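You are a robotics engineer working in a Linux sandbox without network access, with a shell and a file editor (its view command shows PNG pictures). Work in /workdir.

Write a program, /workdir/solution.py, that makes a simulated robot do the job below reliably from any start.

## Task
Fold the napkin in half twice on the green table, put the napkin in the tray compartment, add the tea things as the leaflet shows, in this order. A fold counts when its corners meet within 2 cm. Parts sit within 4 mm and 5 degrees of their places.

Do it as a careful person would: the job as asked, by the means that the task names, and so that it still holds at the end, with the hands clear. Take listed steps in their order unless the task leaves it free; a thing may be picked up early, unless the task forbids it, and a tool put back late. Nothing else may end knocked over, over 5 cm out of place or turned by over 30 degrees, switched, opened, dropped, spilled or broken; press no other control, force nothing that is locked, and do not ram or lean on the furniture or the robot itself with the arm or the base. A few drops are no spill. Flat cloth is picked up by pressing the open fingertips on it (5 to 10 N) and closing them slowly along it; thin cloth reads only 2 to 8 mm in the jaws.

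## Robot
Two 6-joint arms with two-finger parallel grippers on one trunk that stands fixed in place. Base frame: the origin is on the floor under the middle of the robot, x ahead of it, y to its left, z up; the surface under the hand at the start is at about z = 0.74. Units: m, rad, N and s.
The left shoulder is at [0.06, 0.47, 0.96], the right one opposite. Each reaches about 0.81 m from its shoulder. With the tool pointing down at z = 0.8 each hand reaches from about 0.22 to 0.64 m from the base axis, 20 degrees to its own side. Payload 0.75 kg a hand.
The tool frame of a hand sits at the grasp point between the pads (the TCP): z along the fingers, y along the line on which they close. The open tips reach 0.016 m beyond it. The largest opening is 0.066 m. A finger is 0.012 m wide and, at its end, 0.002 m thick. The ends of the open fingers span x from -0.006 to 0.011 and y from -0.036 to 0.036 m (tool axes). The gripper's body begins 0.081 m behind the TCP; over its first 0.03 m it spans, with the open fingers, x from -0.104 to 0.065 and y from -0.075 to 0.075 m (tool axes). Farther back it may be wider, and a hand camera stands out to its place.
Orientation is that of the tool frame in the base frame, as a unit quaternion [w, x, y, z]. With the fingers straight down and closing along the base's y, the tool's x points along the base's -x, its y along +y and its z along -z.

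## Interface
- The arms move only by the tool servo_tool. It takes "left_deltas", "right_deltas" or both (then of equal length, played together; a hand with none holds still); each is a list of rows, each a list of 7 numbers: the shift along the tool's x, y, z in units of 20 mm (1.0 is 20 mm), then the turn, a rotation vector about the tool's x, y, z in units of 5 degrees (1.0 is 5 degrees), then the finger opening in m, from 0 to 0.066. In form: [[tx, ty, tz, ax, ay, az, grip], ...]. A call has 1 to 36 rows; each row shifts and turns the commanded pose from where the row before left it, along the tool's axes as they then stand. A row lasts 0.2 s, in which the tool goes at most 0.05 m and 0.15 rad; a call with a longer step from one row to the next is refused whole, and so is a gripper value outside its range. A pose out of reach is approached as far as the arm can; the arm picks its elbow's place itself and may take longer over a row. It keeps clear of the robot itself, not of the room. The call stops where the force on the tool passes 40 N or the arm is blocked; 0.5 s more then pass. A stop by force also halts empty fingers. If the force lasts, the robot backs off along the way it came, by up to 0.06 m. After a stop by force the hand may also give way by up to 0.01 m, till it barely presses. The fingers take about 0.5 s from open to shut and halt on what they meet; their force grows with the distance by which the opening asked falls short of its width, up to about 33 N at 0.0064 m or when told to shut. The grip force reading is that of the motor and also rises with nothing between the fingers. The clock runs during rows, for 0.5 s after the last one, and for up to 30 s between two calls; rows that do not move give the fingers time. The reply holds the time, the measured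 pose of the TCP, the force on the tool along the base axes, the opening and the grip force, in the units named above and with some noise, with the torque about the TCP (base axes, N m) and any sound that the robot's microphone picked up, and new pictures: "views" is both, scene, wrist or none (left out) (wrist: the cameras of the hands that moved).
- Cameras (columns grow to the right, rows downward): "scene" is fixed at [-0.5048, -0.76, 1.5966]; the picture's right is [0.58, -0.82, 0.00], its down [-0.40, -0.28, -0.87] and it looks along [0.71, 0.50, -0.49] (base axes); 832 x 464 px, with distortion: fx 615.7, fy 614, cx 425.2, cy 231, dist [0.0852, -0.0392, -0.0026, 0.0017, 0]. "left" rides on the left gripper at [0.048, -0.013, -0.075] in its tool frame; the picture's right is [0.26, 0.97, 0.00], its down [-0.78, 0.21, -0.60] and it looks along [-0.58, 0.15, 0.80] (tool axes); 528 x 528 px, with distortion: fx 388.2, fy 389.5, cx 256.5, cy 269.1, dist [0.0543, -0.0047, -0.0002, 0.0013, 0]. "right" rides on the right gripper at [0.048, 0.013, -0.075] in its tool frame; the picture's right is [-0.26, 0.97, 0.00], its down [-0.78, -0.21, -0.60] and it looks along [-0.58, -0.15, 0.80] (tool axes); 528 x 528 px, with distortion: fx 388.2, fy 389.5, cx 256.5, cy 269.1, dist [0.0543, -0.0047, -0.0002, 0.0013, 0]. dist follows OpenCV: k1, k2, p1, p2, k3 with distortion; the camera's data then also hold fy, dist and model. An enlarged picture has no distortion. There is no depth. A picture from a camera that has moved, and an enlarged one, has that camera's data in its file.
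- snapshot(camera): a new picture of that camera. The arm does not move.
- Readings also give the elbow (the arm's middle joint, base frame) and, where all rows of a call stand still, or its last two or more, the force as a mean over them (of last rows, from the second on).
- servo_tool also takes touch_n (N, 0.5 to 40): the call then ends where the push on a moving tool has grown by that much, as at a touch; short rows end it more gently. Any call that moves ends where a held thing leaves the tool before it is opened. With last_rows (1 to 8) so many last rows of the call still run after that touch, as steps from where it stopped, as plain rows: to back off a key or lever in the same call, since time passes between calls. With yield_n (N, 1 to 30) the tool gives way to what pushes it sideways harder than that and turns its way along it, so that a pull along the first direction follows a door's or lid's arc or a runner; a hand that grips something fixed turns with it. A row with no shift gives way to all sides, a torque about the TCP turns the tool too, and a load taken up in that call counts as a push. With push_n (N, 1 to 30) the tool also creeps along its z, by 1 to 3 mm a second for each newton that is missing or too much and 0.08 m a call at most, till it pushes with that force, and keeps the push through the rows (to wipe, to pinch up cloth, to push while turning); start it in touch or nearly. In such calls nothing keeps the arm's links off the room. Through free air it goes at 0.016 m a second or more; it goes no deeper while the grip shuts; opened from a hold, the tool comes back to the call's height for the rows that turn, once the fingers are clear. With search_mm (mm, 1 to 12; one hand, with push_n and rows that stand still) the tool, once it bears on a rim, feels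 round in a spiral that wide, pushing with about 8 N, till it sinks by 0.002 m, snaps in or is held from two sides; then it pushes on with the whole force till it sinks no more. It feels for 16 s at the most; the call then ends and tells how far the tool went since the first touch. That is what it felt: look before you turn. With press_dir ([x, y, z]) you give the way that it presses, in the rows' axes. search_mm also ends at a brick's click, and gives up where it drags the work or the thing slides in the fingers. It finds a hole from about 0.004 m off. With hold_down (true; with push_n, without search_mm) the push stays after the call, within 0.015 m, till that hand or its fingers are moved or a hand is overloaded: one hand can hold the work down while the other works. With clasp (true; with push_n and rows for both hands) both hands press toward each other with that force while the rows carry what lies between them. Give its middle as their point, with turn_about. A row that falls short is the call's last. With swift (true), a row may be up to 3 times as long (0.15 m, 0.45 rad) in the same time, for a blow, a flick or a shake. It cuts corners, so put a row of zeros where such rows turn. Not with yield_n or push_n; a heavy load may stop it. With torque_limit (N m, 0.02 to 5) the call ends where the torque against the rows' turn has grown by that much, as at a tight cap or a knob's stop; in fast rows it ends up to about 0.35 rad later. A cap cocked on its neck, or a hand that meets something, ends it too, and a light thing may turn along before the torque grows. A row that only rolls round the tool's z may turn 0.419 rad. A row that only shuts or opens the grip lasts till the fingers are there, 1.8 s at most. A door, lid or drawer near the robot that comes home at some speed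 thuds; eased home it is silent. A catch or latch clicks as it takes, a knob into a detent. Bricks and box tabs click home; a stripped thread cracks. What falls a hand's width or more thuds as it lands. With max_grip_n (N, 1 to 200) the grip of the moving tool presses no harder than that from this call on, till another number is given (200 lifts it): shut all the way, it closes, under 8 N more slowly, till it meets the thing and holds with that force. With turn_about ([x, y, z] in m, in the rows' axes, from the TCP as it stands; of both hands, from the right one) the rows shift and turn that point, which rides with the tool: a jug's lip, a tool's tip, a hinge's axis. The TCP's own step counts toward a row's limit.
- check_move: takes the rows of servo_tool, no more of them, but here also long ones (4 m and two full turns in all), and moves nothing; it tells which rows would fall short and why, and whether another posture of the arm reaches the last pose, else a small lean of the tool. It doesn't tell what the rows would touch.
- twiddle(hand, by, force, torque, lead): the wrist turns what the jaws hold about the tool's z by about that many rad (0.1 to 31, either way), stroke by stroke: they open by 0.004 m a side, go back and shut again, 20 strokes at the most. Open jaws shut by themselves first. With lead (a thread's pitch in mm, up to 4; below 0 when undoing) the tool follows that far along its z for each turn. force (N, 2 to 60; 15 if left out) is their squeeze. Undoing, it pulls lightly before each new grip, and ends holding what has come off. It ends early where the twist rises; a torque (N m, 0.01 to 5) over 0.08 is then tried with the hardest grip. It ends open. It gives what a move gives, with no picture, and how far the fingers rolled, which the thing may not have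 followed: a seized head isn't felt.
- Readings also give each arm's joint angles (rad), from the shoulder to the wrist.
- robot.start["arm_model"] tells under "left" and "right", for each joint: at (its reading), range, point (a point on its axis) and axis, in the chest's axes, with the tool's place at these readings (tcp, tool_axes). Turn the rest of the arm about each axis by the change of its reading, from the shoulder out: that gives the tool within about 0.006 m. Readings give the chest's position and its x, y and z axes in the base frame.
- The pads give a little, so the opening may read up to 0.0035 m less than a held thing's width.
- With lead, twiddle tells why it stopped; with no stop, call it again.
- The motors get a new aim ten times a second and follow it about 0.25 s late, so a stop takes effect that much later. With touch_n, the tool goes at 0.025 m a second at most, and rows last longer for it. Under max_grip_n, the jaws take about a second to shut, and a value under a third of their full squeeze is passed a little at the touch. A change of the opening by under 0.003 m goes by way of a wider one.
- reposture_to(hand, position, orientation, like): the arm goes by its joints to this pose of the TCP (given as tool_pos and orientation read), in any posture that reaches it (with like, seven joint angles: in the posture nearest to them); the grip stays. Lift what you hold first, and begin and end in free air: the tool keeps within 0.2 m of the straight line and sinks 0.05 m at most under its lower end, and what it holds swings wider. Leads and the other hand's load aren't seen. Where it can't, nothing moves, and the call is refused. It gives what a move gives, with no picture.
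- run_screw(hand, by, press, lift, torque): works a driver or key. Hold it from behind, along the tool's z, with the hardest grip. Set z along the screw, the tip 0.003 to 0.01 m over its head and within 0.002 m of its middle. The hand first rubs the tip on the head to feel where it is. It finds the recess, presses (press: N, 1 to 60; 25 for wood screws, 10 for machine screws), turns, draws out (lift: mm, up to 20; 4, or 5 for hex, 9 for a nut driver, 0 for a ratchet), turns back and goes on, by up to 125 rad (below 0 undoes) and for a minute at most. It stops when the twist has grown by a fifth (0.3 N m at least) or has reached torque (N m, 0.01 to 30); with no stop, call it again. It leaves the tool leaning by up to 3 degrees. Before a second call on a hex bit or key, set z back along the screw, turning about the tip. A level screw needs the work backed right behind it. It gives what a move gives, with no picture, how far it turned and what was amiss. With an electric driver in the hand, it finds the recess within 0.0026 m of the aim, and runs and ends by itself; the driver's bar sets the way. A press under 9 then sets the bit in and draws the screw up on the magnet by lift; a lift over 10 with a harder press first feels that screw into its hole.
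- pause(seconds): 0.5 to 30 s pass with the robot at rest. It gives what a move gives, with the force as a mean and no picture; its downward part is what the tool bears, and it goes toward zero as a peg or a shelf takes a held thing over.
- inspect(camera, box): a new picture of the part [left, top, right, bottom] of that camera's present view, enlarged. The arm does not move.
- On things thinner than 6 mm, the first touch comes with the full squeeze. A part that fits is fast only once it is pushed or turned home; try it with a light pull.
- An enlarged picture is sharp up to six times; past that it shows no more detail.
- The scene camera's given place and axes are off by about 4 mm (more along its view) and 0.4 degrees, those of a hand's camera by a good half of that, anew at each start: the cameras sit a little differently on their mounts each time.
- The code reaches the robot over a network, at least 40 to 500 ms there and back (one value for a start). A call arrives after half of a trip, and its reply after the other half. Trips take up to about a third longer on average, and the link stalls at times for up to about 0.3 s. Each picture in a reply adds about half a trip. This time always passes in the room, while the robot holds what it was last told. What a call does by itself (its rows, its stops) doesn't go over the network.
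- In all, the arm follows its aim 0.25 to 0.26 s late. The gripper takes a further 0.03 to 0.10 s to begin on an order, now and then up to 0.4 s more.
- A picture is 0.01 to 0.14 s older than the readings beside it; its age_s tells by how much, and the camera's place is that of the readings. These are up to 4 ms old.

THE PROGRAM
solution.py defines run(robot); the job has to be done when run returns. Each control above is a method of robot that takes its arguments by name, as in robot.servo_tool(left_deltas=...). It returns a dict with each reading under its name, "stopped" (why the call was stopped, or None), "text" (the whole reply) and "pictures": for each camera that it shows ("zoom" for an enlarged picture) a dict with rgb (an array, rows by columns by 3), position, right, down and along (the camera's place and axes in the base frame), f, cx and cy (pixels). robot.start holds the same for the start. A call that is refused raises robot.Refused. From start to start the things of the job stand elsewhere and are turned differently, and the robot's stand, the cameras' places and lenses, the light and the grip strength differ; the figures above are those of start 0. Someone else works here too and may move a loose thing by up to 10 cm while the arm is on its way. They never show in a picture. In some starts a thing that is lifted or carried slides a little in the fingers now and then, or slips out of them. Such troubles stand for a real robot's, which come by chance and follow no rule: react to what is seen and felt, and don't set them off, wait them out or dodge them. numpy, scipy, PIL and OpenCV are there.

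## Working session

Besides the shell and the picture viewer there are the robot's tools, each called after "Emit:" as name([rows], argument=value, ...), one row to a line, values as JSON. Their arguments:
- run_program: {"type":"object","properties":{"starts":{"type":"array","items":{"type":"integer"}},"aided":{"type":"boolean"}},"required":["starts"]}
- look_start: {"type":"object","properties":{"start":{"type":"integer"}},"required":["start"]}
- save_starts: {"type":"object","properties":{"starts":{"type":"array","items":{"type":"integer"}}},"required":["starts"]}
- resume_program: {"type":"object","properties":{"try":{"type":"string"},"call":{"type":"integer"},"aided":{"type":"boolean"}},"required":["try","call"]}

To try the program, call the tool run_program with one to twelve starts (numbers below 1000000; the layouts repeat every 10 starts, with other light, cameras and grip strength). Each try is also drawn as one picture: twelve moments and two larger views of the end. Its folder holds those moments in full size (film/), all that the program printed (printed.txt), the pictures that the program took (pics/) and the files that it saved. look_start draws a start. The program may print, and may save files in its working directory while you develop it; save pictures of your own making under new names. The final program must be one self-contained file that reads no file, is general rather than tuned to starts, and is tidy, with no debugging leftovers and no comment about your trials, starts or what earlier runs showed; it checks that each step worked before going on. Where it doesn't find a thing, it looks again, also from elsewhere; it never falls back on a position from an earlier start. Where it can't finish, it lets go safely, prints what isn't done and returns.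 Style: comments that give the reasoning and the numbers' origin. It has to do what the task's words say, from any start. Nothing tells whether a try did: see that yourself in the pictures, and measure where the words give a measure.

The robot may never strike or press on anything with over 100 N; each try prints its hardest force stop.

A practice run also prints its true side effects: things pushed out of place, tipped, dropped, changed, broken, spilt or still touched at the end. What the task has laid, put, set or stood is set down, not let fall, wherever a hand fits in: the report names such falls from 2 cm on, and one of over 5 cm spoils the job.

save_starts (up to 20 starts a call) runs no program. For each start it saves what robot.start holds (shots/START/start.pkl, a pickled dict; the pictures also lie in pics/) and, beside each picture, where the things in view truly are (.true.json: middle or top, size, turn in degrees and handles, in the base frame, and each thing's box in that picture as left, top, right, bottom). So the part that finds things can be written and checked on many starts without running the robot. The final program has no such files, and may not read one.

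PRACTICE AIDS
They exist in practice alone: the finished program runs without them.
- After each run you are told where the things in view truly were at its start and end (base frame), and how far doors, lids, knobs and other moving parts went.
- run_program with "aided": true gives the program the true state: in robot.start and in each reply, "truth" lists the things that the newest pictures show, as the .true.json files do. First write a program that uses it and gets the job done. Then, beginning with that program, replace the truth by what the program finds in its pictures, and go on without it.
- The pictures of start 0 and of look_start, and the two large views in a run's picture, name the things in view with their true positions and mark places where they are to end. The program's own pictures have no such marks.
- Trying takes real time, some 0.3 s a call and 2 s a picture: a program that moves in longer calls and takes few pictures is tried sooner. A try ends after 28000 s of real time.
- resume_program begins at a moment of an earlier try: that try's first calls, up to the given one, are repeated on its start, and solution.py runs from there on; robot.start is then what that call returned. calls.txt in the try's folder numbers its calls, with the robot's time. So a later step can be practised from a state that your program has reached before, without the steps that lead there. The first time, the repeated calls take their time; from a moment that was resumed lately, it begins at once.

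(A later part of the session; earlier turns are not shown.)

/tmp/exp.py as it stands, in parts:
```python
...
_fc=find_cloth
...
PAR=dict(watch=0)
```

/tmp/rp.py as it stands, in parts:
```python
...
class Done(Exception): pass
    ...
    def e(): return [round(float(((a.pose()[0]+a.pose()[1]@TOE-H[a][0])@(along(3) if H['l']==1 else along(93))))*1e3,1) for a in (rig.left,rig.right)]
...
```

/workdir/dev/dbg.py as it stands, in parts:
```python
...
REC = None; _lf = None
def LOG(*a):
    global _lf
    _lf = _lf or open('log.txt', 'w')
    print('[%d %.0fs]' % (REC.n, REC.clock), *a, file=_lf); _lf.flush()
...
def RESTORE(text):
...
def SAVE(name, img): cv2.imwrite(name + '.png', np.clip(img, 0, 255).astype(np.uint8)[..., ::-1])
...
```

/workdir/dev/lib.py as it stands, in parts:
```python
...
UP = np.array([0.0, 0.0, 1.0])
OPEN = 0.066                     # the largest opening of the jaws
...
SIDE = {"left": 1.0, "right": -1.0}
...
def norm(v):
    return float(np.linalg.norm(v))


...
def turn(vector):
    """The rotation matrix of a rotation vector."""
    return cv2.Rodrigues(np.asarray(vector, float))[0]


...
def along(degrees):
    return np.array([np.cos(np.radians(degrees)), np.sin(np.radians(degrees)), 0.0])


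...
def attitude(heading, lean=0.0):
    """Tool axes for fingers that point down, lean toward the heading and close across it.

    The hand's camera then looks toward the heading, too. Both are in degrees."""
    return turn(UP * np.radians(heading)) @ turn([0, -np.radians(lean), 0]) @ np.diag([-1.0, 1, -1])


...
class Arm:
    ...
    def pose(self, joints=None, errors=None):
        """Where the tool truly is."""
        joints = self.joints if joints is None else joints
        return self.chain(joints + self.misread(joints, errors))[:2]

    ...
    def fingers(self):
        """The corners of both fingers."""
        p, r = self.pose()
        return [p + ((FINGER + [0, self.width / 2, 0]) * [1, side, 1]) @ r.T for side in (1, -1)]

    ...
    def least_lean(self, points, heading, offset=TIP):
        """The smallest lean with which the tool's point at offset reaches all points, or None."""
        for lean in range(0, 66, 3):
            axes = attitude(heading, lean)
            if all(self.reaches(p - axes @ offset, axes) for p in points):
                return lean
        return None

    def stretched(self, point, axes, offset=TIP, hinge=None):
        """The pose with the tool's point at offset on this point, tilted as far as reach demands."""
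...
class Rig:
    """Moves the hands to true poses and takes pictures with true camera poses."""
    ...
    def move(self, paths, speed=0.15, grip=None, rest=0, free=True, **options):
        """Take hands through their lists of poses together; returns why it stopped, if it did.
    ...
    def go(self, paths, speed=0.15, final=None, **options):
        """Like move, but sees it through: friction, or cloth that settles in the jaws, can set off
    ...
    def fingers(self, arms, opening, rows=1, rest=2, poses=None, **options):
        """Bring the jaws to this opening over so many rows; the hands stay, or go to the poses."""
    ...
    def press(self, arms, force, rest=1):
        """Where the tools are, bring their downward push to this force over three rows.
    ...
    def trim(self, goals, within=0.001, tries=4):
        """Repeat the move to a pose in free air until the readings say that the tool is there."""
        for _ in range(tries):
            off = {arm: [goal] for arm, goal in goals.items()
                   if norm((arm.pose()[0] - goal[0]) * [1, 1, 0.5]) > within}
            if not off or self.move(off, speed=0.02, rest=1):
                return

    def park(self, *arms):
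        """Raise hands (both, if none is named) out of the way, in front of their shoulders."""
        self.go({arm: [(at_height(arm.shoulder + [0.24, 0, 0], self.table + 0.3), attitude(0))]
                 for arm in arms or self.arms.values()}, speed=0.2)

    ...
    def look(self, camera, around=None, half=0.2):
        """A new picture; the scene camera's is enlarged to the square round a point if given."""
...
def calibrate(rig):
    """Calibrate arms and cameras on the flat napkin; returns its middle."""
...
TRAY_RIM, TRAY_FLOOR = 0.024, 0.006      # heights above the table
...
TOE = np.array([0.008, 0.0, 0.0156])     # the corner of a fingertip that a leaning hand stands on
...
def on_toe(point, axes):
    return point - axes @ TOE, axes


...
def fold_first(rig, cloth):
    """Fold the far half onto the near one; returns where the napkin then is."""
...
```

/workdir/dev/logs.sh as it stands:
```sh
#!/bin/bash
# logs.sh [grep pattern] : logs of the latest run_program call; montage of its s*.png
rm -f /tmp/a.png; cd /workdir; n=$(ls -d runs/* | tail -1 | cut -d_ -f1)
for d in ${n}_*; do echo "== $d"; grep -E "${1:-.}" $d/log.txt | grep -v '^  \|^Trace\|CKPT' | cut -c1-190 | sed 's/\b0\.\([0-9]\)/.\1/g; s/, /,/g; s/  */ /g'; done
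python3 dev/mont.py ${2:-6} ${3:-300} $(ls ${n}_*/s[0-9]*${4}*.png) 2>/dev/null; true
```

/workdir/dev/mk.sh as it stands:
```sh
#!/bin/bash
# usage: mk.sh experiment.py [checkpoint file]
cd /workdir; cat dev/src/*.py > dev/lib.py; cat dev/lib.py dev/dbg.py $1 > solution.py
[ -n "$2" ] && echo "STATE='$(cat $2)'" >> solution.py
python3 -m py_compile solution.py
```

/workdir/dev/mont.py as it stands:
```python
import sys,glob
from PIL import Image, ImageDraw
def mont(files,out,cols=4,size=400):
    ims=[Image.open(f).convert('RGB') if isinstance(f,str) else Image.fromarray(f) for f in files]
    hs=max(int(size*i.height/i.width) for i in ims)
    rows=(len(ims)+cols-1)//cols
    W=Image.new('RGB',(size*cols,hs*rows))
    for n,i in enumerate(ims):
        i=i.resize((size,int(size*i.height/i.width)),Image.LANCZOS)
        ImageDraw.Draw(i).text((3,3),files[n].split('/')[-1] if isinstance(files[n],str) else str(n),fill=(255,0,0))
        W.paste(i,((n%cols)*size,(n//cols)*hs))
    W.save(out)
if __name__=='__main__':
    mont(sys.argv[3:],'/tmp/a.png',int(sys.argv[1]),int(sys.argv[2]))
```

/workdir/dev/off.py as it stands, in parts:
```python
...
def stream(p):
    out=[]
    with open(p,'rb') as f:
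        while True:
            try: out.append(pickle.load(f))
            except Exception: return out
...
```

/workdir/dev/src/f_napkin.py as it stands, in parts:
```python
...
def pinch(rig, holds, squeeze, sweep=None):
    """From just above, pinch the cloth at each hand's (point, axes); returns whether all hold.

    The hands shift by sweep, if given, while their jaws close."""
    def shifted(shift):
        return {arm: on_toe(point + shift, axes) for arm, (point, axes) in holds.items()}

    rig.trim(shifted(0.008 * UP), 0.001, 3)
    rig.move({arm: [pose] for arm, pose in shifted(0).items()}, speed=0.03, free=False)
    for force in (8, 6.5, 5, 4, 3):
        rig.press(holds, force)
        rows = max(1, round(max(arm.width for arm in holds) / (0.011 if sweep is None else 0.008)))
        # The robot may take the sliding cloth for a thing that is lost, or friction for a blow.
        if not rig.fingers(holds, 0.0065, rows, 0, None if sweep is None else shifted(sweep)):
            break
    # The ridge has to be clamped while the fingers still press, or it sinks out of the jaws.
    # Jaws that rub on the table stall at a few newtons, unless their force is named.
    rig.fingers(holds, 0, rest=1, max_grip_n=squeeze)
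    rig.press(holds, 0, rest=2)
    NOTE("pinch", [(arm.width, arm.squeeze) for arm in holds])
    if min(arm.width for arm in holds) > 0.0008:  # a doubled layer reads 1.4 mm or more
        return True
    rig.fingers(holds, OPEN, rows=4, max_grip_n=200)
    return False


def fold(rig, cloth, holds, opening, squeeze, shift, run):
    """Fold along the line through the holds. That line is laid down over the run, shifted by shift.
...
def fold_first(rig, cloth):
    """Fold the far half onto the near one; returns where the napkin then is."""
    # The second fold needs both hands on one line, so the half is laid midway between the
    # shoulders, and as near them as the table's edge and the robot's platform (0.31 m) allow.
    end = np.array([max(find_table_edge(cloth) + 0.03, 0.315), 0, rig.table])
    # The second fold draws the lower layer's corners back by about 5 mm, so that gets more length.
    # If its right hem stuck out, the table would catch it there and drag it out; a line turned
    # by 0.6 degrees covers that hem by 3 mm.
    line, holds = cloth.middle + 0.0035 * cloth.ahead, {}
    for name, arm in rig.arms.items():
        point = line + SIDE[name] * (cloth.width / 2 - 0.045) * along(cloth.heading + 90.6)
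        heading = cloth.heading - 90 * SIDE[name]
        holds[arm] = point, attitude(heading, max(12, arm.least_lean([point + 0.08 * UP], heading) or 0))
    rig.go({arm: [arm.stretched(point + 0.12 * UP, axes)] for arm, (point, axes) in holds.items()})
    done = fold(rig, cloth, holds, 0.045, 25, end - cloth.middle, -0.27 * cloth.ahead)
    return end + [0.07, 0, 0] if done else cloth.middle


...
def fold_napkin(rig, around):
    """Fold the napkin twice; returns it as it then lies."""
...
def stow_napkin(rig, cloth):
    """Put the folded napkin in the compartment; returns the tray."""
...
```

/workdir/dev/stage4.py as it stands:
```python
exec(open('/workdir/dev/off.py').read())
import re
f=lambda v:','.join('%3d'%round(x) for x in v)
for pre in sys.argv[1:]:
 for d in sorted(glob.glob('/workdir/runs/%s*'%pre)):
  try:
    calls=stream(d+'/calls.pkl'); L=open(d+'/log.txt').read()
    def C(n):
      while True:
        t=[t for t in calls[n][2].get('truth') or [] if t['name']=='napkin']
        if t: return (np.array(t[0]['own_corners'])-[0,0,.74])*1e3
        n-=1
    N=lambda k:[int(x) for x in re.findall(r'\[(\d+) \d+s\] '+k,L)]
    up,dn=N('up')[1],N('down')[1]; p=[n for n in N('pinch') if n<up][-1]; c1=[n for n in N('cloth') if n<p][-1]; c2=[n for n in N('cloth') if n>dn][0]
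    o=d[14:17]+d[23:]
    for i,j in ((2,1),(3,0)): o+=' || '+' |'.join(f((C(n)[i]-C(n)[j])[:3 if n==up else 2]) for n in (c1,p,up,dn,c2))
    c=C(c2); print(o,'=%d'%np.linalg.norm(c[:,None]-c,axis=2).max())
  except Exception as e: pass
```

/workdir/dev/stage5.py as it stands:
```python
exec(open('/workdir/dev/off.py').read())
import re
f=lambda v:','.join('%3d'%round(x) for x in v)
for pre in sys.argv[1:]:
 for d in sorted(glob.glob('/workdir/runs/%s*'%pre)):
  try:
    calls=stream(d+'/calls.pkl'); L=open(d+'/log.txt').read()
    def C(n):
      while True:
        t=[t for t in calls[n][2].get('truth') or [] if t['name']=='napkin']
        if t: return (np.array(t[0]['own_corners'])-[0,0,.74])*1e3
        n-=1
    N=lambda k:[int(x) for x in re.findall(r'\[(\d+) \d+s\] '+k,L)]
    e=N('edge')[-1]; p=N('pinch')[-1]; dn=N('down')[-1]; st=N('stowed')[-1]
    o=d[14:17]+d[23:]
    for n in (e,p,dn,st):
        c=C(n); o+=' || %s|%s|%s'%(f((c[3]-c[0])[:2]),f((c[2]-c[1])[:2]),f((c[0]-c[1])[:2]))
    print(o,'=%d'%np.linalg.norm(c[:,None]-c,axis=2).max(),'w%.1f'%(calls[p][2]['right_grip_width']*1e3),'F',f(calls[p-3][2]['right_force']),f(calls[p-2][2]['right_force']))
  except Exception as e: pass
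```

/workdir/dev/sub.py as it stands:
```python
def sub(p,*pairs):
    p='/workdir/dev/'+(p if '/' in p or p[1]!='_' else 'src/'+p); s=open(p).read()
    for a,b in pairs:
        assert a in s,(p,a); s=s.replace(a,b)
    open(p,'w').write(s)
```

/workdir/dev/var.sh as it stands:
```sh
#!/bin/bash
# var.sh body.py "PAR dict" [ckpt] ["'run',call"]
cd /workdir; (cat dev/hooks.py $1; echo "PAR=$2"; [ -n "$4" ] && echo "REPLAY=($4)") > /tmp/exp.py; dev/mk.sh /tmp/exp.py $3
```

```bash
cd /workdir; python3 dev/stage4.py 056; python3 dev/stage5.py 056; grep -h "pinch" runs/056_*/log.txt | awk 'NR%3==1' | cut -c1-80
```

```text
05640 ||   3,  1 |  4,  1 |  2, -7,  7 | 12,-12 | 13,-12 ||  -1,  1 | -2,  0 |  2,  3,  3 |  0, -1 | -2, -1 =17
05641 ||  -7, -4 | -7, -4 | -7,-11, -1 | -3, -1 | -3, -1 ||  -3, -4 | -5, -2 |  0,  8, 10 |  0, -8 | -1, -7 =12
05642 || -13, -7 |-14, -9 |-13,-11, -6 |-13,  1 |-12,  1 ||  -6, -6 |-11, -3 | -8,  1,  8 | -8, -6 | -8, -7 =12
05643 || -12, -6 |-12, -6 |-11, -1, -6 |-11,  1 |-10,  2 ||  -3, -6 | -5, -4 | -4,  2,  8 | -5, -5 | -5, -5 =15
05644 ||  -8, -5 | -8, -8 | -7,-13, -6 | -8,  4 | -7,  4 ||   1, -4 | -4, -4 | -1,  4,  9 |  2, -8 |  2, -8 =17
05645 ||  -6, -1 | -6, -6 | -6,-14, -7 | -7,  4 | -6,  3 ||  -6, -2 | -6, -2 | -2,  2,  8 | -1, -8 | -1, -7 =12
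05646 ||  -6, -5 | -7, -8 | -6, -3, -5 | -6,  1 | -6,  1 ||  -1, -4 | -2, -4 | -1,  2,  8 |  0, -8 |  0, -8 =8
05647 ||   7,  4 |  7,  4 | 14, -6, 14 | 17,-14 | 17,-14 ||  -7,  5 |-12, 10 | -7,  5, -3 | -6,  3 | -7,  4 =29
05648 ||  -6, -6 | -6,-11 | -8, -9, -8 | -7,  6 | -7,  6 ||   3, -5 |  0, -5 |  2,  7, 11 |  0, -5 |  0, -6 =11
05649 || -10, -2 |-10, -3 |-11,-34, -9 | -8,  0 | -8,  0 || -11, -3 |-15, -6 |-10, -4,  9 |-10, -9 |-11, -8 =13
05640 ||  -2, -1| 13,-12|  4, -6 ||  -2, -1| 13,-12|  3, -4 ||  -2, -2| 11, -7|  4, -9 ||  -1, -2| 11, -8|  5, -9 =13 w2.3 F   8, 12, -5  -8,-10,  4
05641 ||  -1, -7| -3, -1| -2, 11 ||  -1, -4| -3, -1| -1,  8 ||   0, -8| -5,  0|  2,  6 ||   0, -7| -4, -1|  1,  6 =8 w2.4 F  -8,-10, 12  -3, -8, 12
05642 ||  -8, -7|-12,  1|  0,  4 ||  -7, -7|-12,  0| -1,  4 ||  -8, -8|-13,  2| -2,  4 ||  -8, -8|-13,  2| -2,  5 =13 w2.1 F   7,  9,  0  -7,-11,  3
05643 ||  -5, -5|-10,  2|  5,  4 ||  -6, -5|-10,  1|  6,  4 ||  -7, -4|-16,  7|  8,  3 ||  -8, -4|-16,  7|  8,  3 =24 w2.2 F   6,  7, -3  -9,-11,  2
05644 ||   2, -8| -7,  4|-11, 13 ||  -1, -5| -7,  5|-12, 12 ||   0, -7| -8,  6|-14, 14 ||   1, -7| -8,  6|-14, 13 =19 w2.4 F   8,  9, -1  -1, -4,  3
05645 ||  -1, -7| -6,  3| -2, 12 ||  -2, -6| -6,  2| -2, 12 ||  -1, -8| -7,  4| -2, 12 ||  -1, -8| -7,  4| -2, 12 =12 w2.3 F  -7, -8, 12  -6,-10, 11
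05646 ||   0, -8| -6,  1| -1,  7 ||   1, -9| -6,  0| -1,  7 ||   4,-16| -8,  3| -1,  9 ||   5,-15| -7,  3|  0,  8 =15 w2.2 F   9, 12, -1  -8,-11,  4
05647 ||  -7,  4| 17,-14| 23,-19 ||  -8,  4| 19,-14| 22,-17 ||  -6,  0| 20,-13| 25,-18 ||  -6,  1| 20,-12| 25,-18 =30 w2.1 F   1,  2, 14  -8,-11, 11
05648 ||   0, -6| -7,  6|  4,  8 ||   1, -9| -7,  6|  5,  7 ||   6,-17| -7,  3| -1,  7 ||   6,-15| -7,  3| -1,  7 =16 w1.8 F  -1, -3, 15  -8,-14, 14
05649 || -11, -8| -8,  0| -2,  6 || -11, -8| -7, -1| -1,  6 ||  -8,-12| -8, -1|  1,  5 ||  -8,-11| -8, -1|  1,  5 =13 w2.0 F   3,  3, 17  -4, -8, 12
[38 67s] pinch [(0.0016, 19.0), (0.0016, 19.7)]
[38 72s] pinch [(0.0018, 23.3), (0.0018, 19.0)]
[37 56s] pinch [(0.0018, 24.0), (0.0015, 32.8)]
[38 51s] pinch [(0.0016, 32.6), (0.0016, 32.9)]
[38 65s] pinch [(0.0017, 28.6), (0.0017, 29.7)]
[38 68s] pinch [(0.0017, 24.1), (0.0017, 33.5)]
[38 65s] pinch [(0.0017, 32.5), (0.0017, 31.6)]
[38 67s] pinch [(0.0016, 32.6), (0.0017, 23.9)]
[36 52s] pinch [(0.0014, 32.8), (0.0016, 33.1)]
[38 55s] pinch [(0.0015, 31.3), (0.0017, 31.2)]
```

```bash
cd /workdir; python3 /tmp/t17.py 056; cat > /tmp/t18.py <<'E'
exec(open('/workdir/dev/off.py').read())
import re
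f=lambda v:','.join('%3d'%round(x) for x in v)
for pre in sys.argv[1:]:
 for d in sorted(glob.glob('/workdir/runs/%s*'%pre)):
    calls=stream(d+'/calls.pkl'); L=open(d+'/log.txt').read()
    def C(n):
      while True:
        t=[t for t in calls[n][2].get('truth') or [] if t['name']=='napkin']
        if t: return (np.array(t[0]['own_corners'])-[0,0,.74])*1e3@turn(UP*np.radians(3))
        n-=1
    N=lambda k:[int(x) for x in re.findall(r'\[(\d+) \d+s\] '+k,L)]
    up,dn=N('up')[0],N('down')[0]; p=[n for n in N('pinch') if n<up][-1]
    g=(C(p)-C(0)); u=C(up); e=C(dn); z=C(dn+3)
    print(d[14:17]+d[23:],'gath x',f(g[:,0]),'y',f(g[:,1]),'| asym l,r',f([g[0,0]+g[3,0],g[1,0]+g[2,0]]),'| up z',f(u[:,2]),'dz',f([u[0,2]-u[3,2],u[1,2]-u[2,2]]),'dy',f([u[3,1]-u[0,1],u[2,1]-u[1,1]]),'| dn',f((e[3]-e[0])[:2]),f((e[2]-e[1])[:2]),'| end',f((z[3]-z[0])[:2]),f((z[2]-z[1])[:2]))
E
python3 /tmp/t18.py 056 054
```

```text
05640 | l vis  0.5  1.4 toe  3.5  3.7  3.6  3.7  3.5 | r vis  0.1 -0.2 toe  6.0  4.8  4.7  4.7  5.1 || x  -1.0   3.0 y  1.0
05641 | l vis  0.2  3.6 toe  0.6  1.4  1.4  1.4  1.3 | r vis  0.7 -0.4 toe  4.6  4.7  4.8  5.1  6.1 || x  -3.3  -7.3 y -3.6
05642 | l vis  0.2  1.8 toe  2.2  2.7  2.2  2.3  2.4 | r vis  0.2 -0.2 toe  6.1  7.1  6.7  6.7  6.7 || x  -6.3 -13.3 y -6.0
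05643 | l vis  0.5  2.2 toe  1.6  2.7  4.0  4.1  4.3 | r vis  0.4  0.0 toe  6.6  7.5  7.0  6.9  6.6 || x  -3.4 -12.4 y -5.5
05644 | l vis  0.7  3.0 toe  2.9  3.2  3.5  3.6  3.7 | r vis  0.4 -0.3 toe  4.3  4.0  3.2  3.6  3.6 || x   0.7  -8.3 y -4.3
05645 | l vis  0.2  3.3 toe  1.3  2.6  2.9  2.8  2.9 | r vis  0.4 -0.6 toe  4.8  5.6  5.5  5.6  5.6 || x  -6.1  -6.1 y -1.1
05646 | l vis  0.4  3.5 toe  2.6  3.0  3.4  3.4  3.6 | r vis  0.4 -0.5 toe  4.9  6.1  6.9  7.0  6.9 || x  -1.2  -6.3 y -4.3
05647 | l vis -0.1  3.1 toe  3.6  3.1  1.4  1.4  1.6 | r vis  0.5 -0.5 toe  5.0  6.0  5.3  5.3  5.5 || x  -7.0   7.0 y  4.5
05648 | l vis  0.6  4.0 toe  1.1  2.2  1.9  1.9  2.7 | r vis  0.5 -0.3 toe  6.2  7.1  5.4  5.5  6.0 || x   2.5  -6.6 y -5.3
05649 | l vis  0.3  3.3 toe  1.1  2.2  1.8  2.3  2.2 | r vis  0.8  0.0 toe  4.9  5.7  5.0  5.3  7.2 || x -11.2 -10.1 y -1.8
05640 gath x  25, 34,-24,-21 y  -3, -4, -1, -1 | asym l,r   4, 10 | up z  12, 19, 22, 15 dz  -3, -3 dy   0, -3 | dn   0,  1   3,  1 | end  -1,  1   3,  1
05641 gath x  24, 31,-21,-26 y  -2, -3,  2,  2 | asym l,r  -2, 10 | up z  13,  6, 20, 18 dz  -5,-14 dy  -4, -9 | dn  -2, -4  -7, -5 | end  -3, -4  -7, -4
05642 gath x  25, 25,-25,-24 y   0, -1, -3, -2 | asym l,r   1,  0 | up z  12,  9, 28, 20 dz  -8,-19 dy  -5,-10 | dn  -6, -6 -13, -6 | end  -6, -6 -13, -6
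05643 gath x  28, 19,-26,-19 y   5,  4, -2, -2 | asym l,r   9, -7 | up z  14, 11, 32, 16 dz  -2,-21 dy  -9, -9 | dn  -4, -6 -11, -5 | end  -3, -6 -12, -5
05644 gath x  27, 31,-25,-21 y  -1, -3, -2, -3 | asym l,r   6,  6 | up z  15, 18, 63, 16 dz  -1,-45 dy  -4, 26 | dn   1, -4  -8, -5 | end   1, -4  -8, -5
05645 gath x  26, 28,-22,-25 y   0, -1,  0,  0 | asym l,r   1,  6 | up z  13, 19, 31, 18 dz  -5,-12 dy   0, -6 | dn  -7, -2  -5, -1 | end  -6, -2  -6, -1
05646 gath x  24, 40,-20,-23 y  -4, -5,  3,  2 | asym l,r   1, 20 | up z  19,  7, 19, 21 dz  -2,-12 dy  -9,-11 | dn  -1, -5  -7, -5 | end  -1, -4  -6, -5
05647 gath x  22, 36,-22,-30 y  -4, -4,  5,  5 | asym l,r  -8, 14 | up z  19, 21, 21, 29 dz -10,  0 dy   2,  1 | dn  -7,  4   8,  4 | end  -7,  5   7,  4
05648 gath x  28, 22,-24,-26 y   3,  2,  0,  0 | asym l,r   2, -2 | up z  15,  9, 16, 17 dz  -2, -7 dy  -6, -9 | dn   1, -5  -5, -6 | end   3, -5  -6, -6
05649 gath x  26, 27,-21,-29 y   0,  0,  2,  2 | asym l,r  -3,  6 | up z  11, 10, 26, 22 dz -11,-16 dy  -2, -3 | dn -12, -2 -11, -1 | end -11, -2 -10, -1
05440 gath x  26, 36,-25,-20 y  -5, -6, -4, -4 | asym l,r   6, 11 | up z  17, 15, 29, 20 dz  -3,-14 dy   0, -3 | dn  -4, -1  -2, -1 | end  -4, -2  -3, -2
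05441 gath x  22, 36,-21,-22 y  -4, -4,  1,  1 | asym l,r   0, 15 | up z  15, 13, 12, 22 dz  -7,  1 dy   2, -2 | dn  -6,  4   7,  4 | end  -6,  4   6,  4
05442 gath x  25, 32,-25,-20 y  -3, -4, -3, -2 | asym l,r   5,  7 | up z  12, 19, 24, 16 dz  -4, -5 dy   2,  1 | dn  -3,  0  -1,  0 | end  -3,  0   0,  0
05443 gath x  25, 34,-26,-23 y  -2, -3, -2, -2 | asym l,r   2,  8 | up z  14, 21, 29, 16 dz  -2, -8 dy  -4, -5 | dn   0, -2  -4, -2 | end   0, -3  -4, -3
05444 gath x  24, 33,-25,-22 y  -3, -4, -2, -2 | asym l,r   2,  8 | up z  15, 14, 18, 20 dz  -5, -4 dy  -1, -7 | dn  -7,  2   4,  3 | end  -6,  2   4,  2
05445 gath x  22, 24,-27,-21 y   0,  0, -3, -2 | asym l,r   1, -3 | up z   3, 15, 28, 21 dz -18,-13 dy   4,  2 | dn -11,  2 -10,  3 | end -12,  2 -10,  2
05446 gath x  24, 28,-22,-25 y   0,  0,  2,  2 | asym l,r  -1,  6 | up z  13, 11, 14, 17 dz  -4, -3 dy  -3, -2 | dn  -2,  1   3,  1 | end  -2,  1   3,  1
05447 gath x  19, 41,-41,-60 y  -7, -6, 10,  9 | asym l,r -41,  0 | up z  25, 27, 41, 44 dz -19,-14 dy   5, 12 | dn -12,  4  -1,  4 | end -13,  4  -2,  4
05448 gath x  25, 30,-23,-27 y  -2, -3,  1,  0 | asym l,r  -2,  7 | up z  15,  9, 15, 19 dz  -4, -6 dy   0, -2 | dn  -2, -1   1, -1 | end  -3, -1   0, -2
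05449 gath x  24, 30,-24,-24 y  -1, -3,  0,  0 | asym l,r   0,  6 | up z  17, 10, 16, 22 dz  -5, -6 dy   2, -1 | dn  -1,  0  -2, -1 | end  -1,  0  -2, -1
```

```bash
cd /workdir; cat > dev/e31b.py <<'E'
def CC(): return (np.array(REC.truth['napkin']['own_corners'])-[0,0,.74])*1e3
def ST(tag,holds=()):
    c=CC(); LOG('ST',tag,' '.join('%s'%((a.pose()[0]+a.pose()[1]@TOE-[0,0,.74])*1e3).round() for a in holds),' | '.join('%d,%d,%d'%tuple(x) for x in c[[3,0,1,2]].round()),'=%d'%np.linalg.norm(c[:,None]-c,axis=2).max())
def tug(rig,A,B,heading):
    arm=rig.right; ahead,left=along(heading),along(heading+90); d,i=PAR.get('d',.010),PAR.get('i',.004)
    m=A-d*ahead-i*left; v=PAR.get('k',.8)*((B-A)@ahead*ahead+PAR.get('ky',.5)*((B-A)@left)*left)
    axes=attitude(heading,max(15,arm.least_lean([m+v+.03*UP],heading)))
    rig.go({arm:[arm.stretched(m+.05*UP,axes,TOE)]},grip=0); rig.go({arm:[on_toe(m+.014*UP,axes)]},speed=.1,rest=1)
    rig.trim({arm:on_toe(m+.007*UP,axes)},.001,3); rig.move({arm:[on_toe(m,axes)]},speed=.03,free=False)
    rig.press([arm],PAR.get('F',4)); ST('down',[arm]); SAVE('s%03d_a'%REC.n,rig.look('right').rgb)
    rig.move({arm:[on_toe(m+v,axes)]},speed=.015,free=False,rest=1); ST('drawn',[arm]); SAVE('s%03d_b'%REC.n,rig.look('right').rgb)
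    rig.press([arm],0); rig.go({arm:[arm.stretched(m+v+.05*UP,axes,TOE)]},speed=.06,rest=1); rig.fingers([arm],OPEN); ST('up'); SAVE('s%03d_c'%REC.n,rig.look('right').rgb)
def main(robot):
    rig,ex=RESTORE(STATE); rig.park(rig.left); ST('start')
    for _ in range(PAR.get('n',2)):
        c=np.array(REC.truth['napkin']['own_corners']); s=c[:,1]-c[:,0]; c[:,2]=rig.table+(TRAY_FLOOR if 'tray' in ex else 0)
        if norm(c[s.argmax()]-c[s.argmin()])<.013: break
        tug(rig,c[s.argmax()]+PAR['off'],c[s.argmin()]+PAR['off'],PAR['h'])
E
dev/var.sh dev/e31b.py "dict(off=np.array([-.002,0,0]),h=-1)" runs/054_start44/ckpt_n69.txt
```

```text
(no output)
```

Emit:
resume_program(try="054_start44", call=69, aided=true)

```text
start 44: the program ran to its end; ended at 180 s after 27 calls; force stops 0; side effects: none; picture: runs/057_start44/film.png
truly, at the start (base frame, m): napkin middle [0.474, 0.04, 0.74], its own corners [[0.306, 0.191, 0.74], [0.323, -0.128, 0.74], [0.642, -0.112, 0.74], [0.625, 0.208, 0.74]], 100% lying open; green table top [0.614, 0.0, 0.74], turned -90.0 degrees; tray compartment top [0.418, -0.315, 0.746], turned -90.0 degrees; pink tea beaker middle [0.71, 0.292, 0.785], turned -128.0 degrees; steel tea strainer middle [0.466, 0.376, 0.773], turned -95.0 degrees; panda lid middle [0.334, 0.383, 0.759], turned -76.0 degrees; green tea caddy middle [0.618, 0.296, 0.771], turned -114.0 degrees; yellow sugar pot middle [0.498, 0.294, 0.766], turned -117.0 degrees; yellow sugar lid middle [0.408, 0.267, 0.755], turned -85.0 degrees; bamboo tea tray middle [0.466, -0.315, 0.752], turned -90.0 degrees; pink sticker tin middle [0.384, 1.035, 0.748], turned -6.0 degrees; yellow crayon pack middle [0.524, 1.03, 0.748], turned 5.0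 degrees
truly, at the end (base frame, m): napkin middle [0.387, -0.029, 0.743], its own corners [[0.477, 0.027, 0.741], [0.465, 0.042, 0.741], [0.478, 0.026, 0.74], [0.472, 0.027, 0.741]], 23% lying open; green table top [0.614, 0.0, 0.74], turned -90.0 degrees; tray compartment top [0.418, -0.315, 0.746], turned -90.0 degrees; pink tea beaker middle [0.71, 0.292, 0.785], turned -128.0 degrees; steel tea strainer middle [0.466, 0.376, 0.773], turned -95.0 degrees; green tea caddy middle [0.618, 0.296, 0.771], turned -114.0 degrees; yellow sugar pot middle [0.498, 0.294, 0.766], turned -117.0 degrees; yellow sugar lid middle [0.408, 0.267, 0.755], turned -85.0 degrees; bamboo tea tray middle [0.466, -0.315, 0.752], turned -90.0 degrees
```

```bash
cd /workdir; dev/logs.sh . 3 380
```

```text
== runs/057_start44
[70 142s] ST start 448,42,2 | 454,42,1 | 440,53,1 | 455,40,0 =19
[75 152s] ST down [429. 50. 1.] 450,44,6 | 455,44,5 | 441,56,0 | 456,42,0 =20
[77 154s] ST drawn [434. 48. 1.] 454,41,5 | 459,42,5 | 446,54,0 | 461,40,0 =20
[81 160s] ST up 460,36,2 | 465,36,1 | 452,49,1 | 466,34,0 =20
[89 171s] ST down [441. 47. 1.] 460,36,4 | 465,36,4 | 452,50,0 | 467,35,0 =21
[91 174s] ST drawn [448. 43. 1.] 468,32,5 | 473,32,5 | 460,46,0 | 474,31,0 =20
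[95 180s] ST up 472,27,1 | 477,27,1 | 465,42,1 | 478,26,0 =20
[96 180s] real time 130.40938186645508 cpu .939576234
```

View /tmp/a.png

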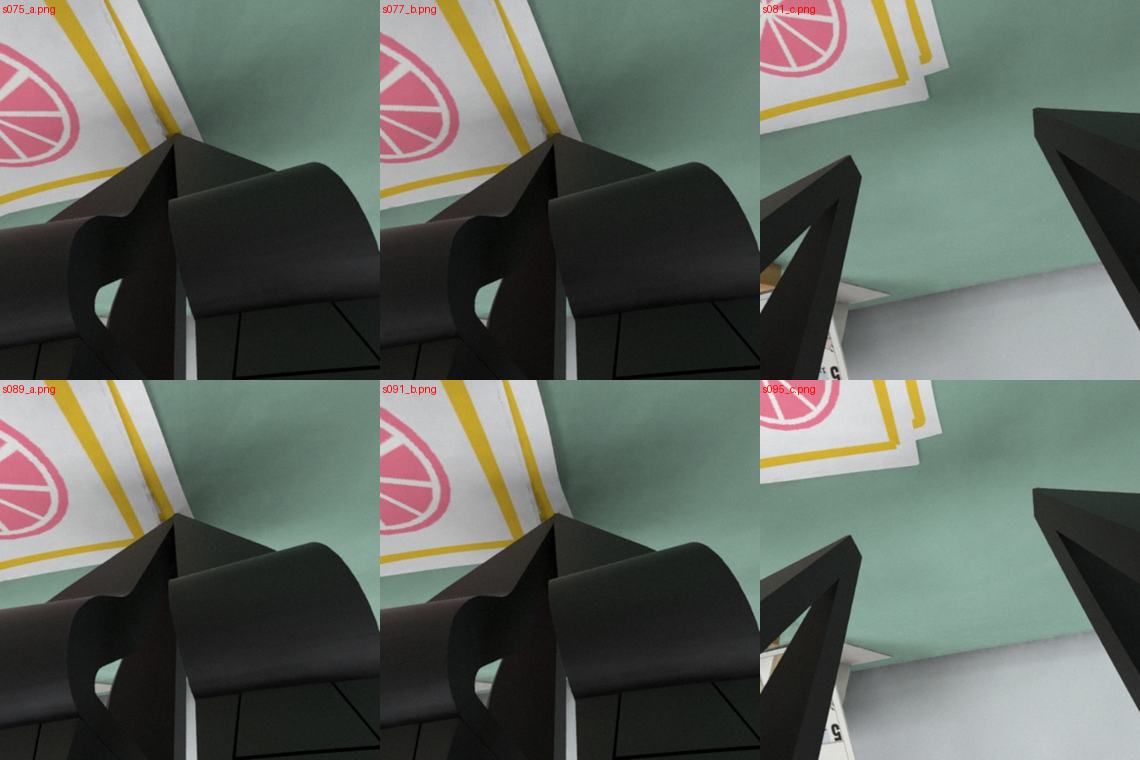

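```bash
cd /workdir; cat > /tmp/t19.py <<'E'
exec(open('/workdir/dev/off.py').read())
import re
f=lambda v:','.join('%3d'%round(x) for x in v)
for pre in sys.argv[1:]:
 for d in sorted(glob.glob('/workdir/runs/%s*'%pre)):
    calls=stream(d+'/calls.pkl'); L=open(d+'/log.txt').read()
    def C(n):
      while True:
        t=[t for t in calls[n][2].get('truth') or [] if t['name']=='napkin']
        if t: return (np.array(t[0]['own_corners'])-[0,0,.74])*1e3@turn(UP*np.radians(3))
        n-=1
    N=lambda k:[int(x) for x in re.findall(r'\[(\d+) \d+s\] '+k,L)]
    p=N('pinch')[0]; o=d[14:17]+d[23:]; M=np.array([[.86,.14,0,0],[0,0,-.14,-.86],[.14,.86,0,0],[0,0,-.86,-.14]])
    for n in range(p-3,p+1): o+=' | '+f(M@(C(n)-C(p-5))[:,0])+' w'+f([calls[n][2][h+'_grip_width']*1e3 for h in SIDE])
    print(o,'t %.1f'%(calls[p][2]['clock']-calls[p-4][2]['clock']))
E
python3 /tmp/t19.py 056 054 050
```

```text
05640 |   0, -1, -1,  0 w 45, 44 |  21, 19, 19, 20 w  7,  7 |  26, 22, 32, 24 w  2,  2 |  26, 21, 33, 24 w  2,  2 t 8.0
05641 |   0, -1,  0,  0 w 46, 45 |  21, 22, 19, 19 w  6,  7 |  21, 23, 28, 23 w  6,  2 |  25, 25, 30, 22 w  2,  2 t 12.7
05642 |   2, -2, -1,  0 w 45, 45 |  23, 22, 19, 20 w  5,  6 |  25, 24, 25, 25 w  2,  2 |  25, 24, 25, 25 w  2,  2 t 7.0
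05643 |   1, -1, -1,  0 w 45, 45 |  22, 17, 19, 20 w  7,  6 |  26, 20, 21, 25 w  2,  2 |  27, 20, 21, 25 w  2,  2 t 5.8
05644 |   2, -2, -1,  0 w 45, 45 |  24, 18, 18, 20 w  7,  6 |  28, 22, 30, 24 w  2,  2 |  28, 22, 30, 25 w  2,  2 t 7.6
05645 |   1, -1, -1,  0 w 45, 45 |  23, 22, 19, 20 w  5,  7 |  25, 25, 27, 22 w  2,  2 |  26, 25, 28, 22 w  2,  2 t 7.4
05646 |   0,  0,  1, -1 w 45, 45 |  21, 19, 22, 17 w  6,  7 |  26, 22, 38, 20 w  2,  2 |  26, 22, 38, 20 w  2,  2 t 6.8
05647 |  -1,  0,  1, -1 w 45, 45 |  20, 23, 31, 21 w  6,  5 |  24, 30, 34, 23 w  2,  2 |  24, 29, 34, 23 w  2,  2 t 8.1
05648 |   1, -1,  0,  0 w 45, 45 |  21, 23, 18, 22 w  7,  6 |  27, 26, 22, 26 w  1,  2 |  27, 26, 23, 24 w  1,  2 t 5.9
05649 |   1, -2, -1,  0 w 45, 45 |  23, 26, 19, 22 w  5,  6 |  26, 27, 24, 25 w  2,  2 |  26, 28, 27, 22 w  2,  2 t 7.0
05440 |   1,  0,  1, -1 w 45, 44 |  23, 18, 33, 22 w  7,  5 |  24, 18, 32, 22 w  6,  6 |  27, 21, 34, 25 w  2,  2 t 8.1
05441 |   0,  0,  2, -1 w 44, 45 |  20, 19, 33, 20 w  6,  5 |  21, 19, 33, 20 w  6,  6 |  24, 22, 34, 21 w  2,  2 t 7.1
05442 |   1,  0,  1, -1 w 45, 45 |  21, 19, 28, 21 w  7,  5 |  22, 19, 27, 21 w  6,  5 |  26, 21, 31, 24 w  2,  2 t 6.2
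05443 |   0,  0, -1,  0 w 45, 45 |  21, 21, 22, 20 w  6,  6 |  21, 21, 24, 20 w  6,  6 |  26, 24, 33, 26 w  2,  2 t 6.2
05444 |   1, -1,  0,  0 w 45, 45 |  23, 21, 19, 22 w  5,  6 |  24, 21, 21, 22 w  6,  6 |  25, 23, 32, 25 w  2,  2 t 7.5
05445 |   0,  0,  0,  0 w 46, 45 |  20, 20, 20, 21 w  7,  6 |  20, 20, 21, 21 w  6,  6 |  22, 22, 24, 26 w  2,  2 t 7.5
05446 |   0,  0,  0,  0 w 45, 45 |  18, 22, 20, 20 w  6,  5 |  18, 22, 21, 20 w  6,  5 |  25, 24, 27, 22 w  2,  2 t 6.7
05447 |   0,  0,  0,  0 w 45, 45 |  23,  9, 20, 21 w  6,  6 |  22,  7, 18, 19 w  6,  6 |  24,  5, 17, 19 w  0,  0 t 7.3
05448 |   0,  0,  2, -2 w 45, 45 |  23, 25, 24, 19 w  5,  7 |  23, 24, 25, 19 w  6,  6 |  26, 26, 29, 24 w  2,  2 t 6.1
05449 |   0,  0,  1,  0 w 45, 45 |  24, 23, 27, 23 w  5,  5 |  24, 23, 27, 22 w  5,  5 |  25, 24, 29, 24 w  2,  2 t 6.0
05030 |   2, -2, -1,  1 w 45, 45 |  24, 20, 24, 21 w  6,  7 |  24, 20, 23, 21 w  6,  7 |  28, 24, 26, 24 w  2,  2 t 6.8
05031 |   1, -1, -1,  1 w 44, 45 |  23, 25, 20, 22 w  6,  6 |  24, 25, 20, 22 w  6,  6 |  30, 27, 26, 24 w  2,  2 t 7.6
05032 |  -1,  1, -1,  0 w 44, 44 |  19, 22, 20, 25 w  6,  6 |  20, 23, 21, 24 w  6,  6 |  24, 25, 26, 29 w  2,  2 t 6.6
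05033 |   0,  0,  0,  0 w 45, 45 |  21, 27, 28, 25 w  6,  5 |  23, 27, 28, 24 w  6,  6 |  28, 29, 29, 27 w  2,  2 t 11.6
05034 |   1, -1,  0,  1 w 45, 44 |  23, 23, 23, 23 w  7,  6 |  23, 23, 25, 25 w  7,  6 |  28, 25, 27, 28 w  2,  2 t 6.2
05035 |  -1,  0,  1, -1 w 45, 45 |  23, 22, 29, 25 w  5,  5 |  23, 22, 28, 25 w  5,  5 |  25, 24, 31, 27 w  2,  2 t 7.0
05036 |   1,  0,  2, -1 w 45, 45 |  22, 28, 23, 20 w  5,  6 |  22, 27, 24, 19 w  6,  7 |  24, 28, 27, 23 w  2,  2 t 7.3
05038 |  -1,  0,  0,  0 w 45, 45 |  19, 23, 28, 26 w  6,  5 |  20, 23, 27, 26 w  6,  6 |  24, 25, 28, 28 w  2,  2 t 5.8
```

```bash
cd /workdir; ls runs/056_start47/ckpt*; cat > dev/e32b.py <<'E'
def CC(): return (np.array(REC.truth['napkin']['own_corners'])-[0,0,.74])*1e3@turn(UP*np.radians(3))
MM=np.array([[.86,.14,0,0],[0,0,-.14,-.86],[.14,.86,0,0],[0,0,-.86,-.14]])
def pinch(rig,holds,squeeze,sweep=None):
    c0=CC()
    def ST(tag,pic=True):
        LOG(tag,(MM@(CC()-c0)[:,0]).round(),[a.width for a in holds])
        if pic and PAR.get('pic'):
            for h in SIDE: SAVE('s%d%03d_%s'%(h=='right',REC.n,tag),rig.look(h).rgb[60:360,110:410])
    def shifted(shift): return {arm: on_toe(point + shift, axes) for arm, (point, axes) in holds.items()}
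    rig.trim(shifted(0.008 * UP), 0.001, 3)
    rig.move({arm: [pose] for arm, pose in shifted(0).items()}, speed=0.03, free=False)
    rig.press(holds,PAR.get('F',8)); ST('press')
    rig.fingers(holds,.016,3,0); ST('16')
    rig.fingers(holds,.0065,1,0); ST('6')
    rig.fingers(holds,0,rest=1,max_grip_n=squeeze); ST('0')
    rig.press(holds,0,rest=2)
    for h in (.015,.03,.05):
        rig.go({arm:[p] for arm,p in shifted(h*UP).items()},speed=.06,rest=1); ST('up%d'%(h*1e3),h==.03)
    return True
def main(robot):
    rig,ex=RESTORE(STATE); c=_fc(rig,ex['middle']); fold_first(rig,c); c=CC(); LOG('F1',(c[3]-c[0])[:2].round(),(c[2]-c[1])[:2].round())
E
dev/var.sh dev/e32b.py "dict(pic=1)" runs/056_start47/ckpt_n25.txt
```

```text
runs/056_start47/ckpt_n25.txt
runs/056_start47/ckpt_n45.txt
runs/056_start47/ckpt_n67.txt
runs/056_start47/ckpt_n70.txt
runs/056_start47/ckpt_n86.txt
```

Emit:
resume_program(try="056_start47", call=25, aided=true)

```text
start 47: the program ran to its end; ended at 96 s after 34 calls; force stops 0; side effects: none; picture: runs/058_start47/film.png
truly, at the start (base frame, m): napkin middle [0.474, 0.04, 0.74], its own corners [[0.306, 0.191, 0.74], [0.323, -0.128, 0.74], [0.642, -0.112, 0.74], [0.625, 0.208, 0.74]], 100% lying open; green table top [0.614, 0.0, 0.74], turned -90.0 degrees; tray compartment top [0.418, -0.315, 0.746], turned -90.0 degrees; pink tea beaker middle [0.653, 0.32, 0.785], turned -66.0 degrees; steel tea strainer middle [0.476, 0.462, 0.773], turned -65.0 degrees; panda lid middle [0.352, 0.458, 0.759], turned -77.0 degrees; green tea caddy middle [0.695, 0.218, 0.771], turned -115.0 degrees; yellow sugar pot middle [0.521, 0.311, 0.766], turned -124.0 degrees; yellow sugar lid middle [0.407, 0.279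, 0.755], turned -113.0 degrees; bamboo tea tray middle [0.466, -0.315, 0.752], turned -90.0 degrees
truly, at the end (base frame, m): napkin middle [0.384, 0.001, 0.741], its own corners [[0.453, 0.165, 0.74], [0.465, -0.155, 0.74], [0.465, -0.156, 0.741], [0.449, 0.163, 0.741]], 48% lying open; green table top [0.614, 0.0, 0.74], turned -90.0 degrees; tray compartment top [0.418, -0.315, 0.746], turned -90.0 degrees; pink tea beaker middle [0.653, 0.32, 0.785], turned -66.0 degrees; steel tea strainer middle [0.476, 0.462, 0.773], turned -65.0 degrees; panda lid middle [0.352, 0.458, 0.759], turned -77.0 degrees; green tea caddy middle [0.695, 0.218, 0.771], turned -115.0 degrees; yellow sugar pot middle [0.521, 0.311, 0.766], turned -124.0 degrees; yellow sugar lid middle [0.407, 0.279, 0.755], turned -113.0 degrees; bamboo tea tray middle [0.466, -0.315, 0.752], turned -90.0 degrees
```

```bash
cd /workdir; dev/logs.sh . 5 310
```

```text
== runs/058_start47
[31 53s] match left .9898 [-.0012 -.0006 0. ]
[32 53s] match right .9884 [-.0008 .0002 0. ]
[38 63s] press [0. 0. 0. 0.] [.0447,.0452]
[41 66s] 16 [13. 16. 14. 15.] [.0155,.016]
[44 69s] 6 [20. 22. 19. 20.] [.0068,.0064]
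[47 72s] 0 [24. 25. 34. 22.] [.0016,.0016]
[51 76s] up15 [28. 28. 36. 26.] [.0016,.0016]
[52 77s] up30 [38. 32. 42. 29.] [.0016,.0016]
[55 80s] up50 [51. 46. 56. 43.] [.0016,.0016]
[56 84s] up [(.0016,33.1),(.0016,33.2)]
[57 91s] down [(.0016,33.3),(.0016,33.3)]
[59 96s] F1 [-4. -2.] [-0. -1.]
[59 96s] real time 160.86785769462585 cpu 2.16931912
```

View /tmp/a.png

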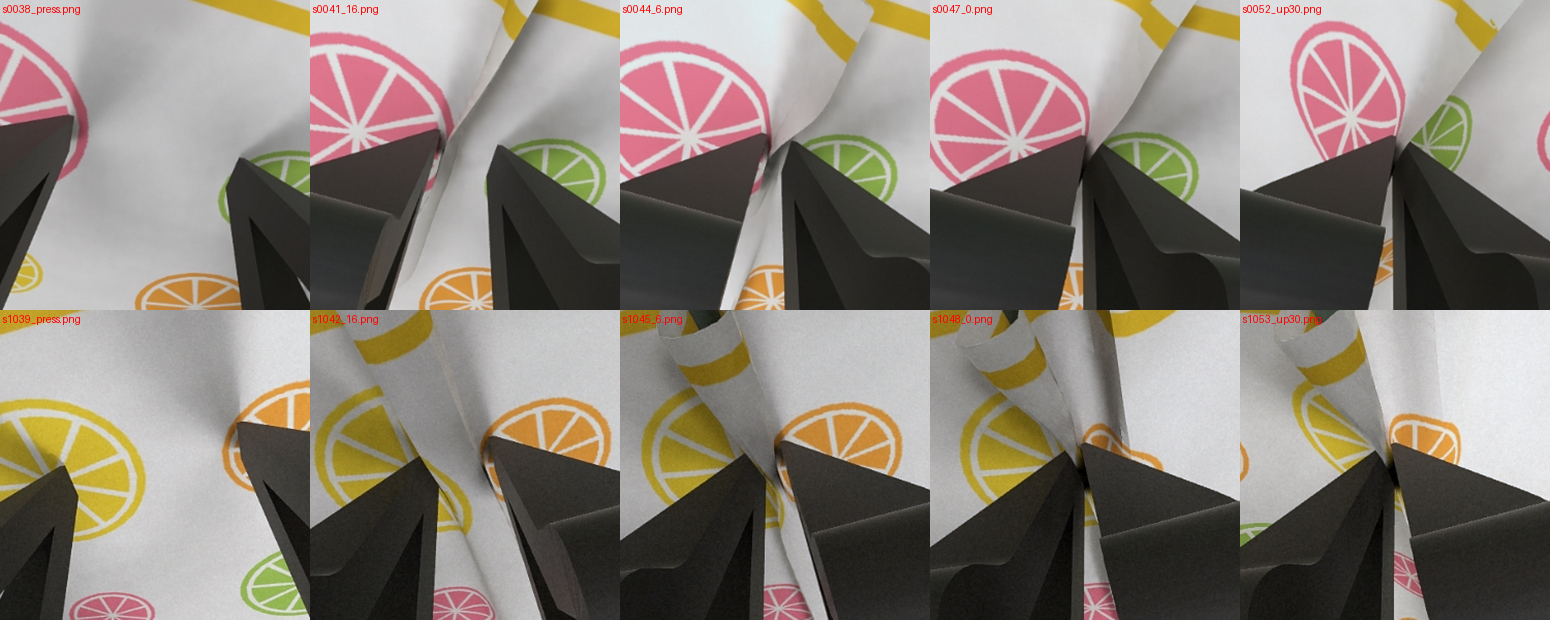

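```bash
cd /workdir/dev; python3 - <<'E'
from sub import sub
sub('f_napkin.py',
('fold(rig, cloth, holds, 0.045, 25, end','fold(rig, cloth, holds, 0.049, 25, end'),
('0.0035 * cloth.ahead','0.0015 * cloth.ahead'),('90.6','90.4'),('by 0.6 degrees','by 0.4 degrees'),
('for force in (8, 6.5, 5, 4, 3):','for force in (8, 6, 5, 4, 3)[sweep is not None:]:'),
('''        rig.press(holds, force)
        rows''','''        rig.press(holds, force)
        NOTE2("pressed", rig, holds)
        rows'''))
E
cat > e18b.py <<'E'
def NOTE2(tag,rig=None,holds=None,*a):
    if tag=='pressed' and len(holds)==2:
        LOG('PRESSED',[(a.name,rig.look(a.name).n) for a in holds])
def main(robot):
    rig=Rig(robot); m=calibrate(rig)
    c=fold_napkin(rig,m); stow_napkin(rig,c)
E
grep -n NOTE2 src/*.py; cd ..; dev/var.sh dev/e18b.py "dict(watch=0)"
```

```text
src/d_see.py:210:            NOTE2(pose, view.n, shown, fit)
src/f_napkin.py:121:        NOTE2("pressed", rig, holds)
```

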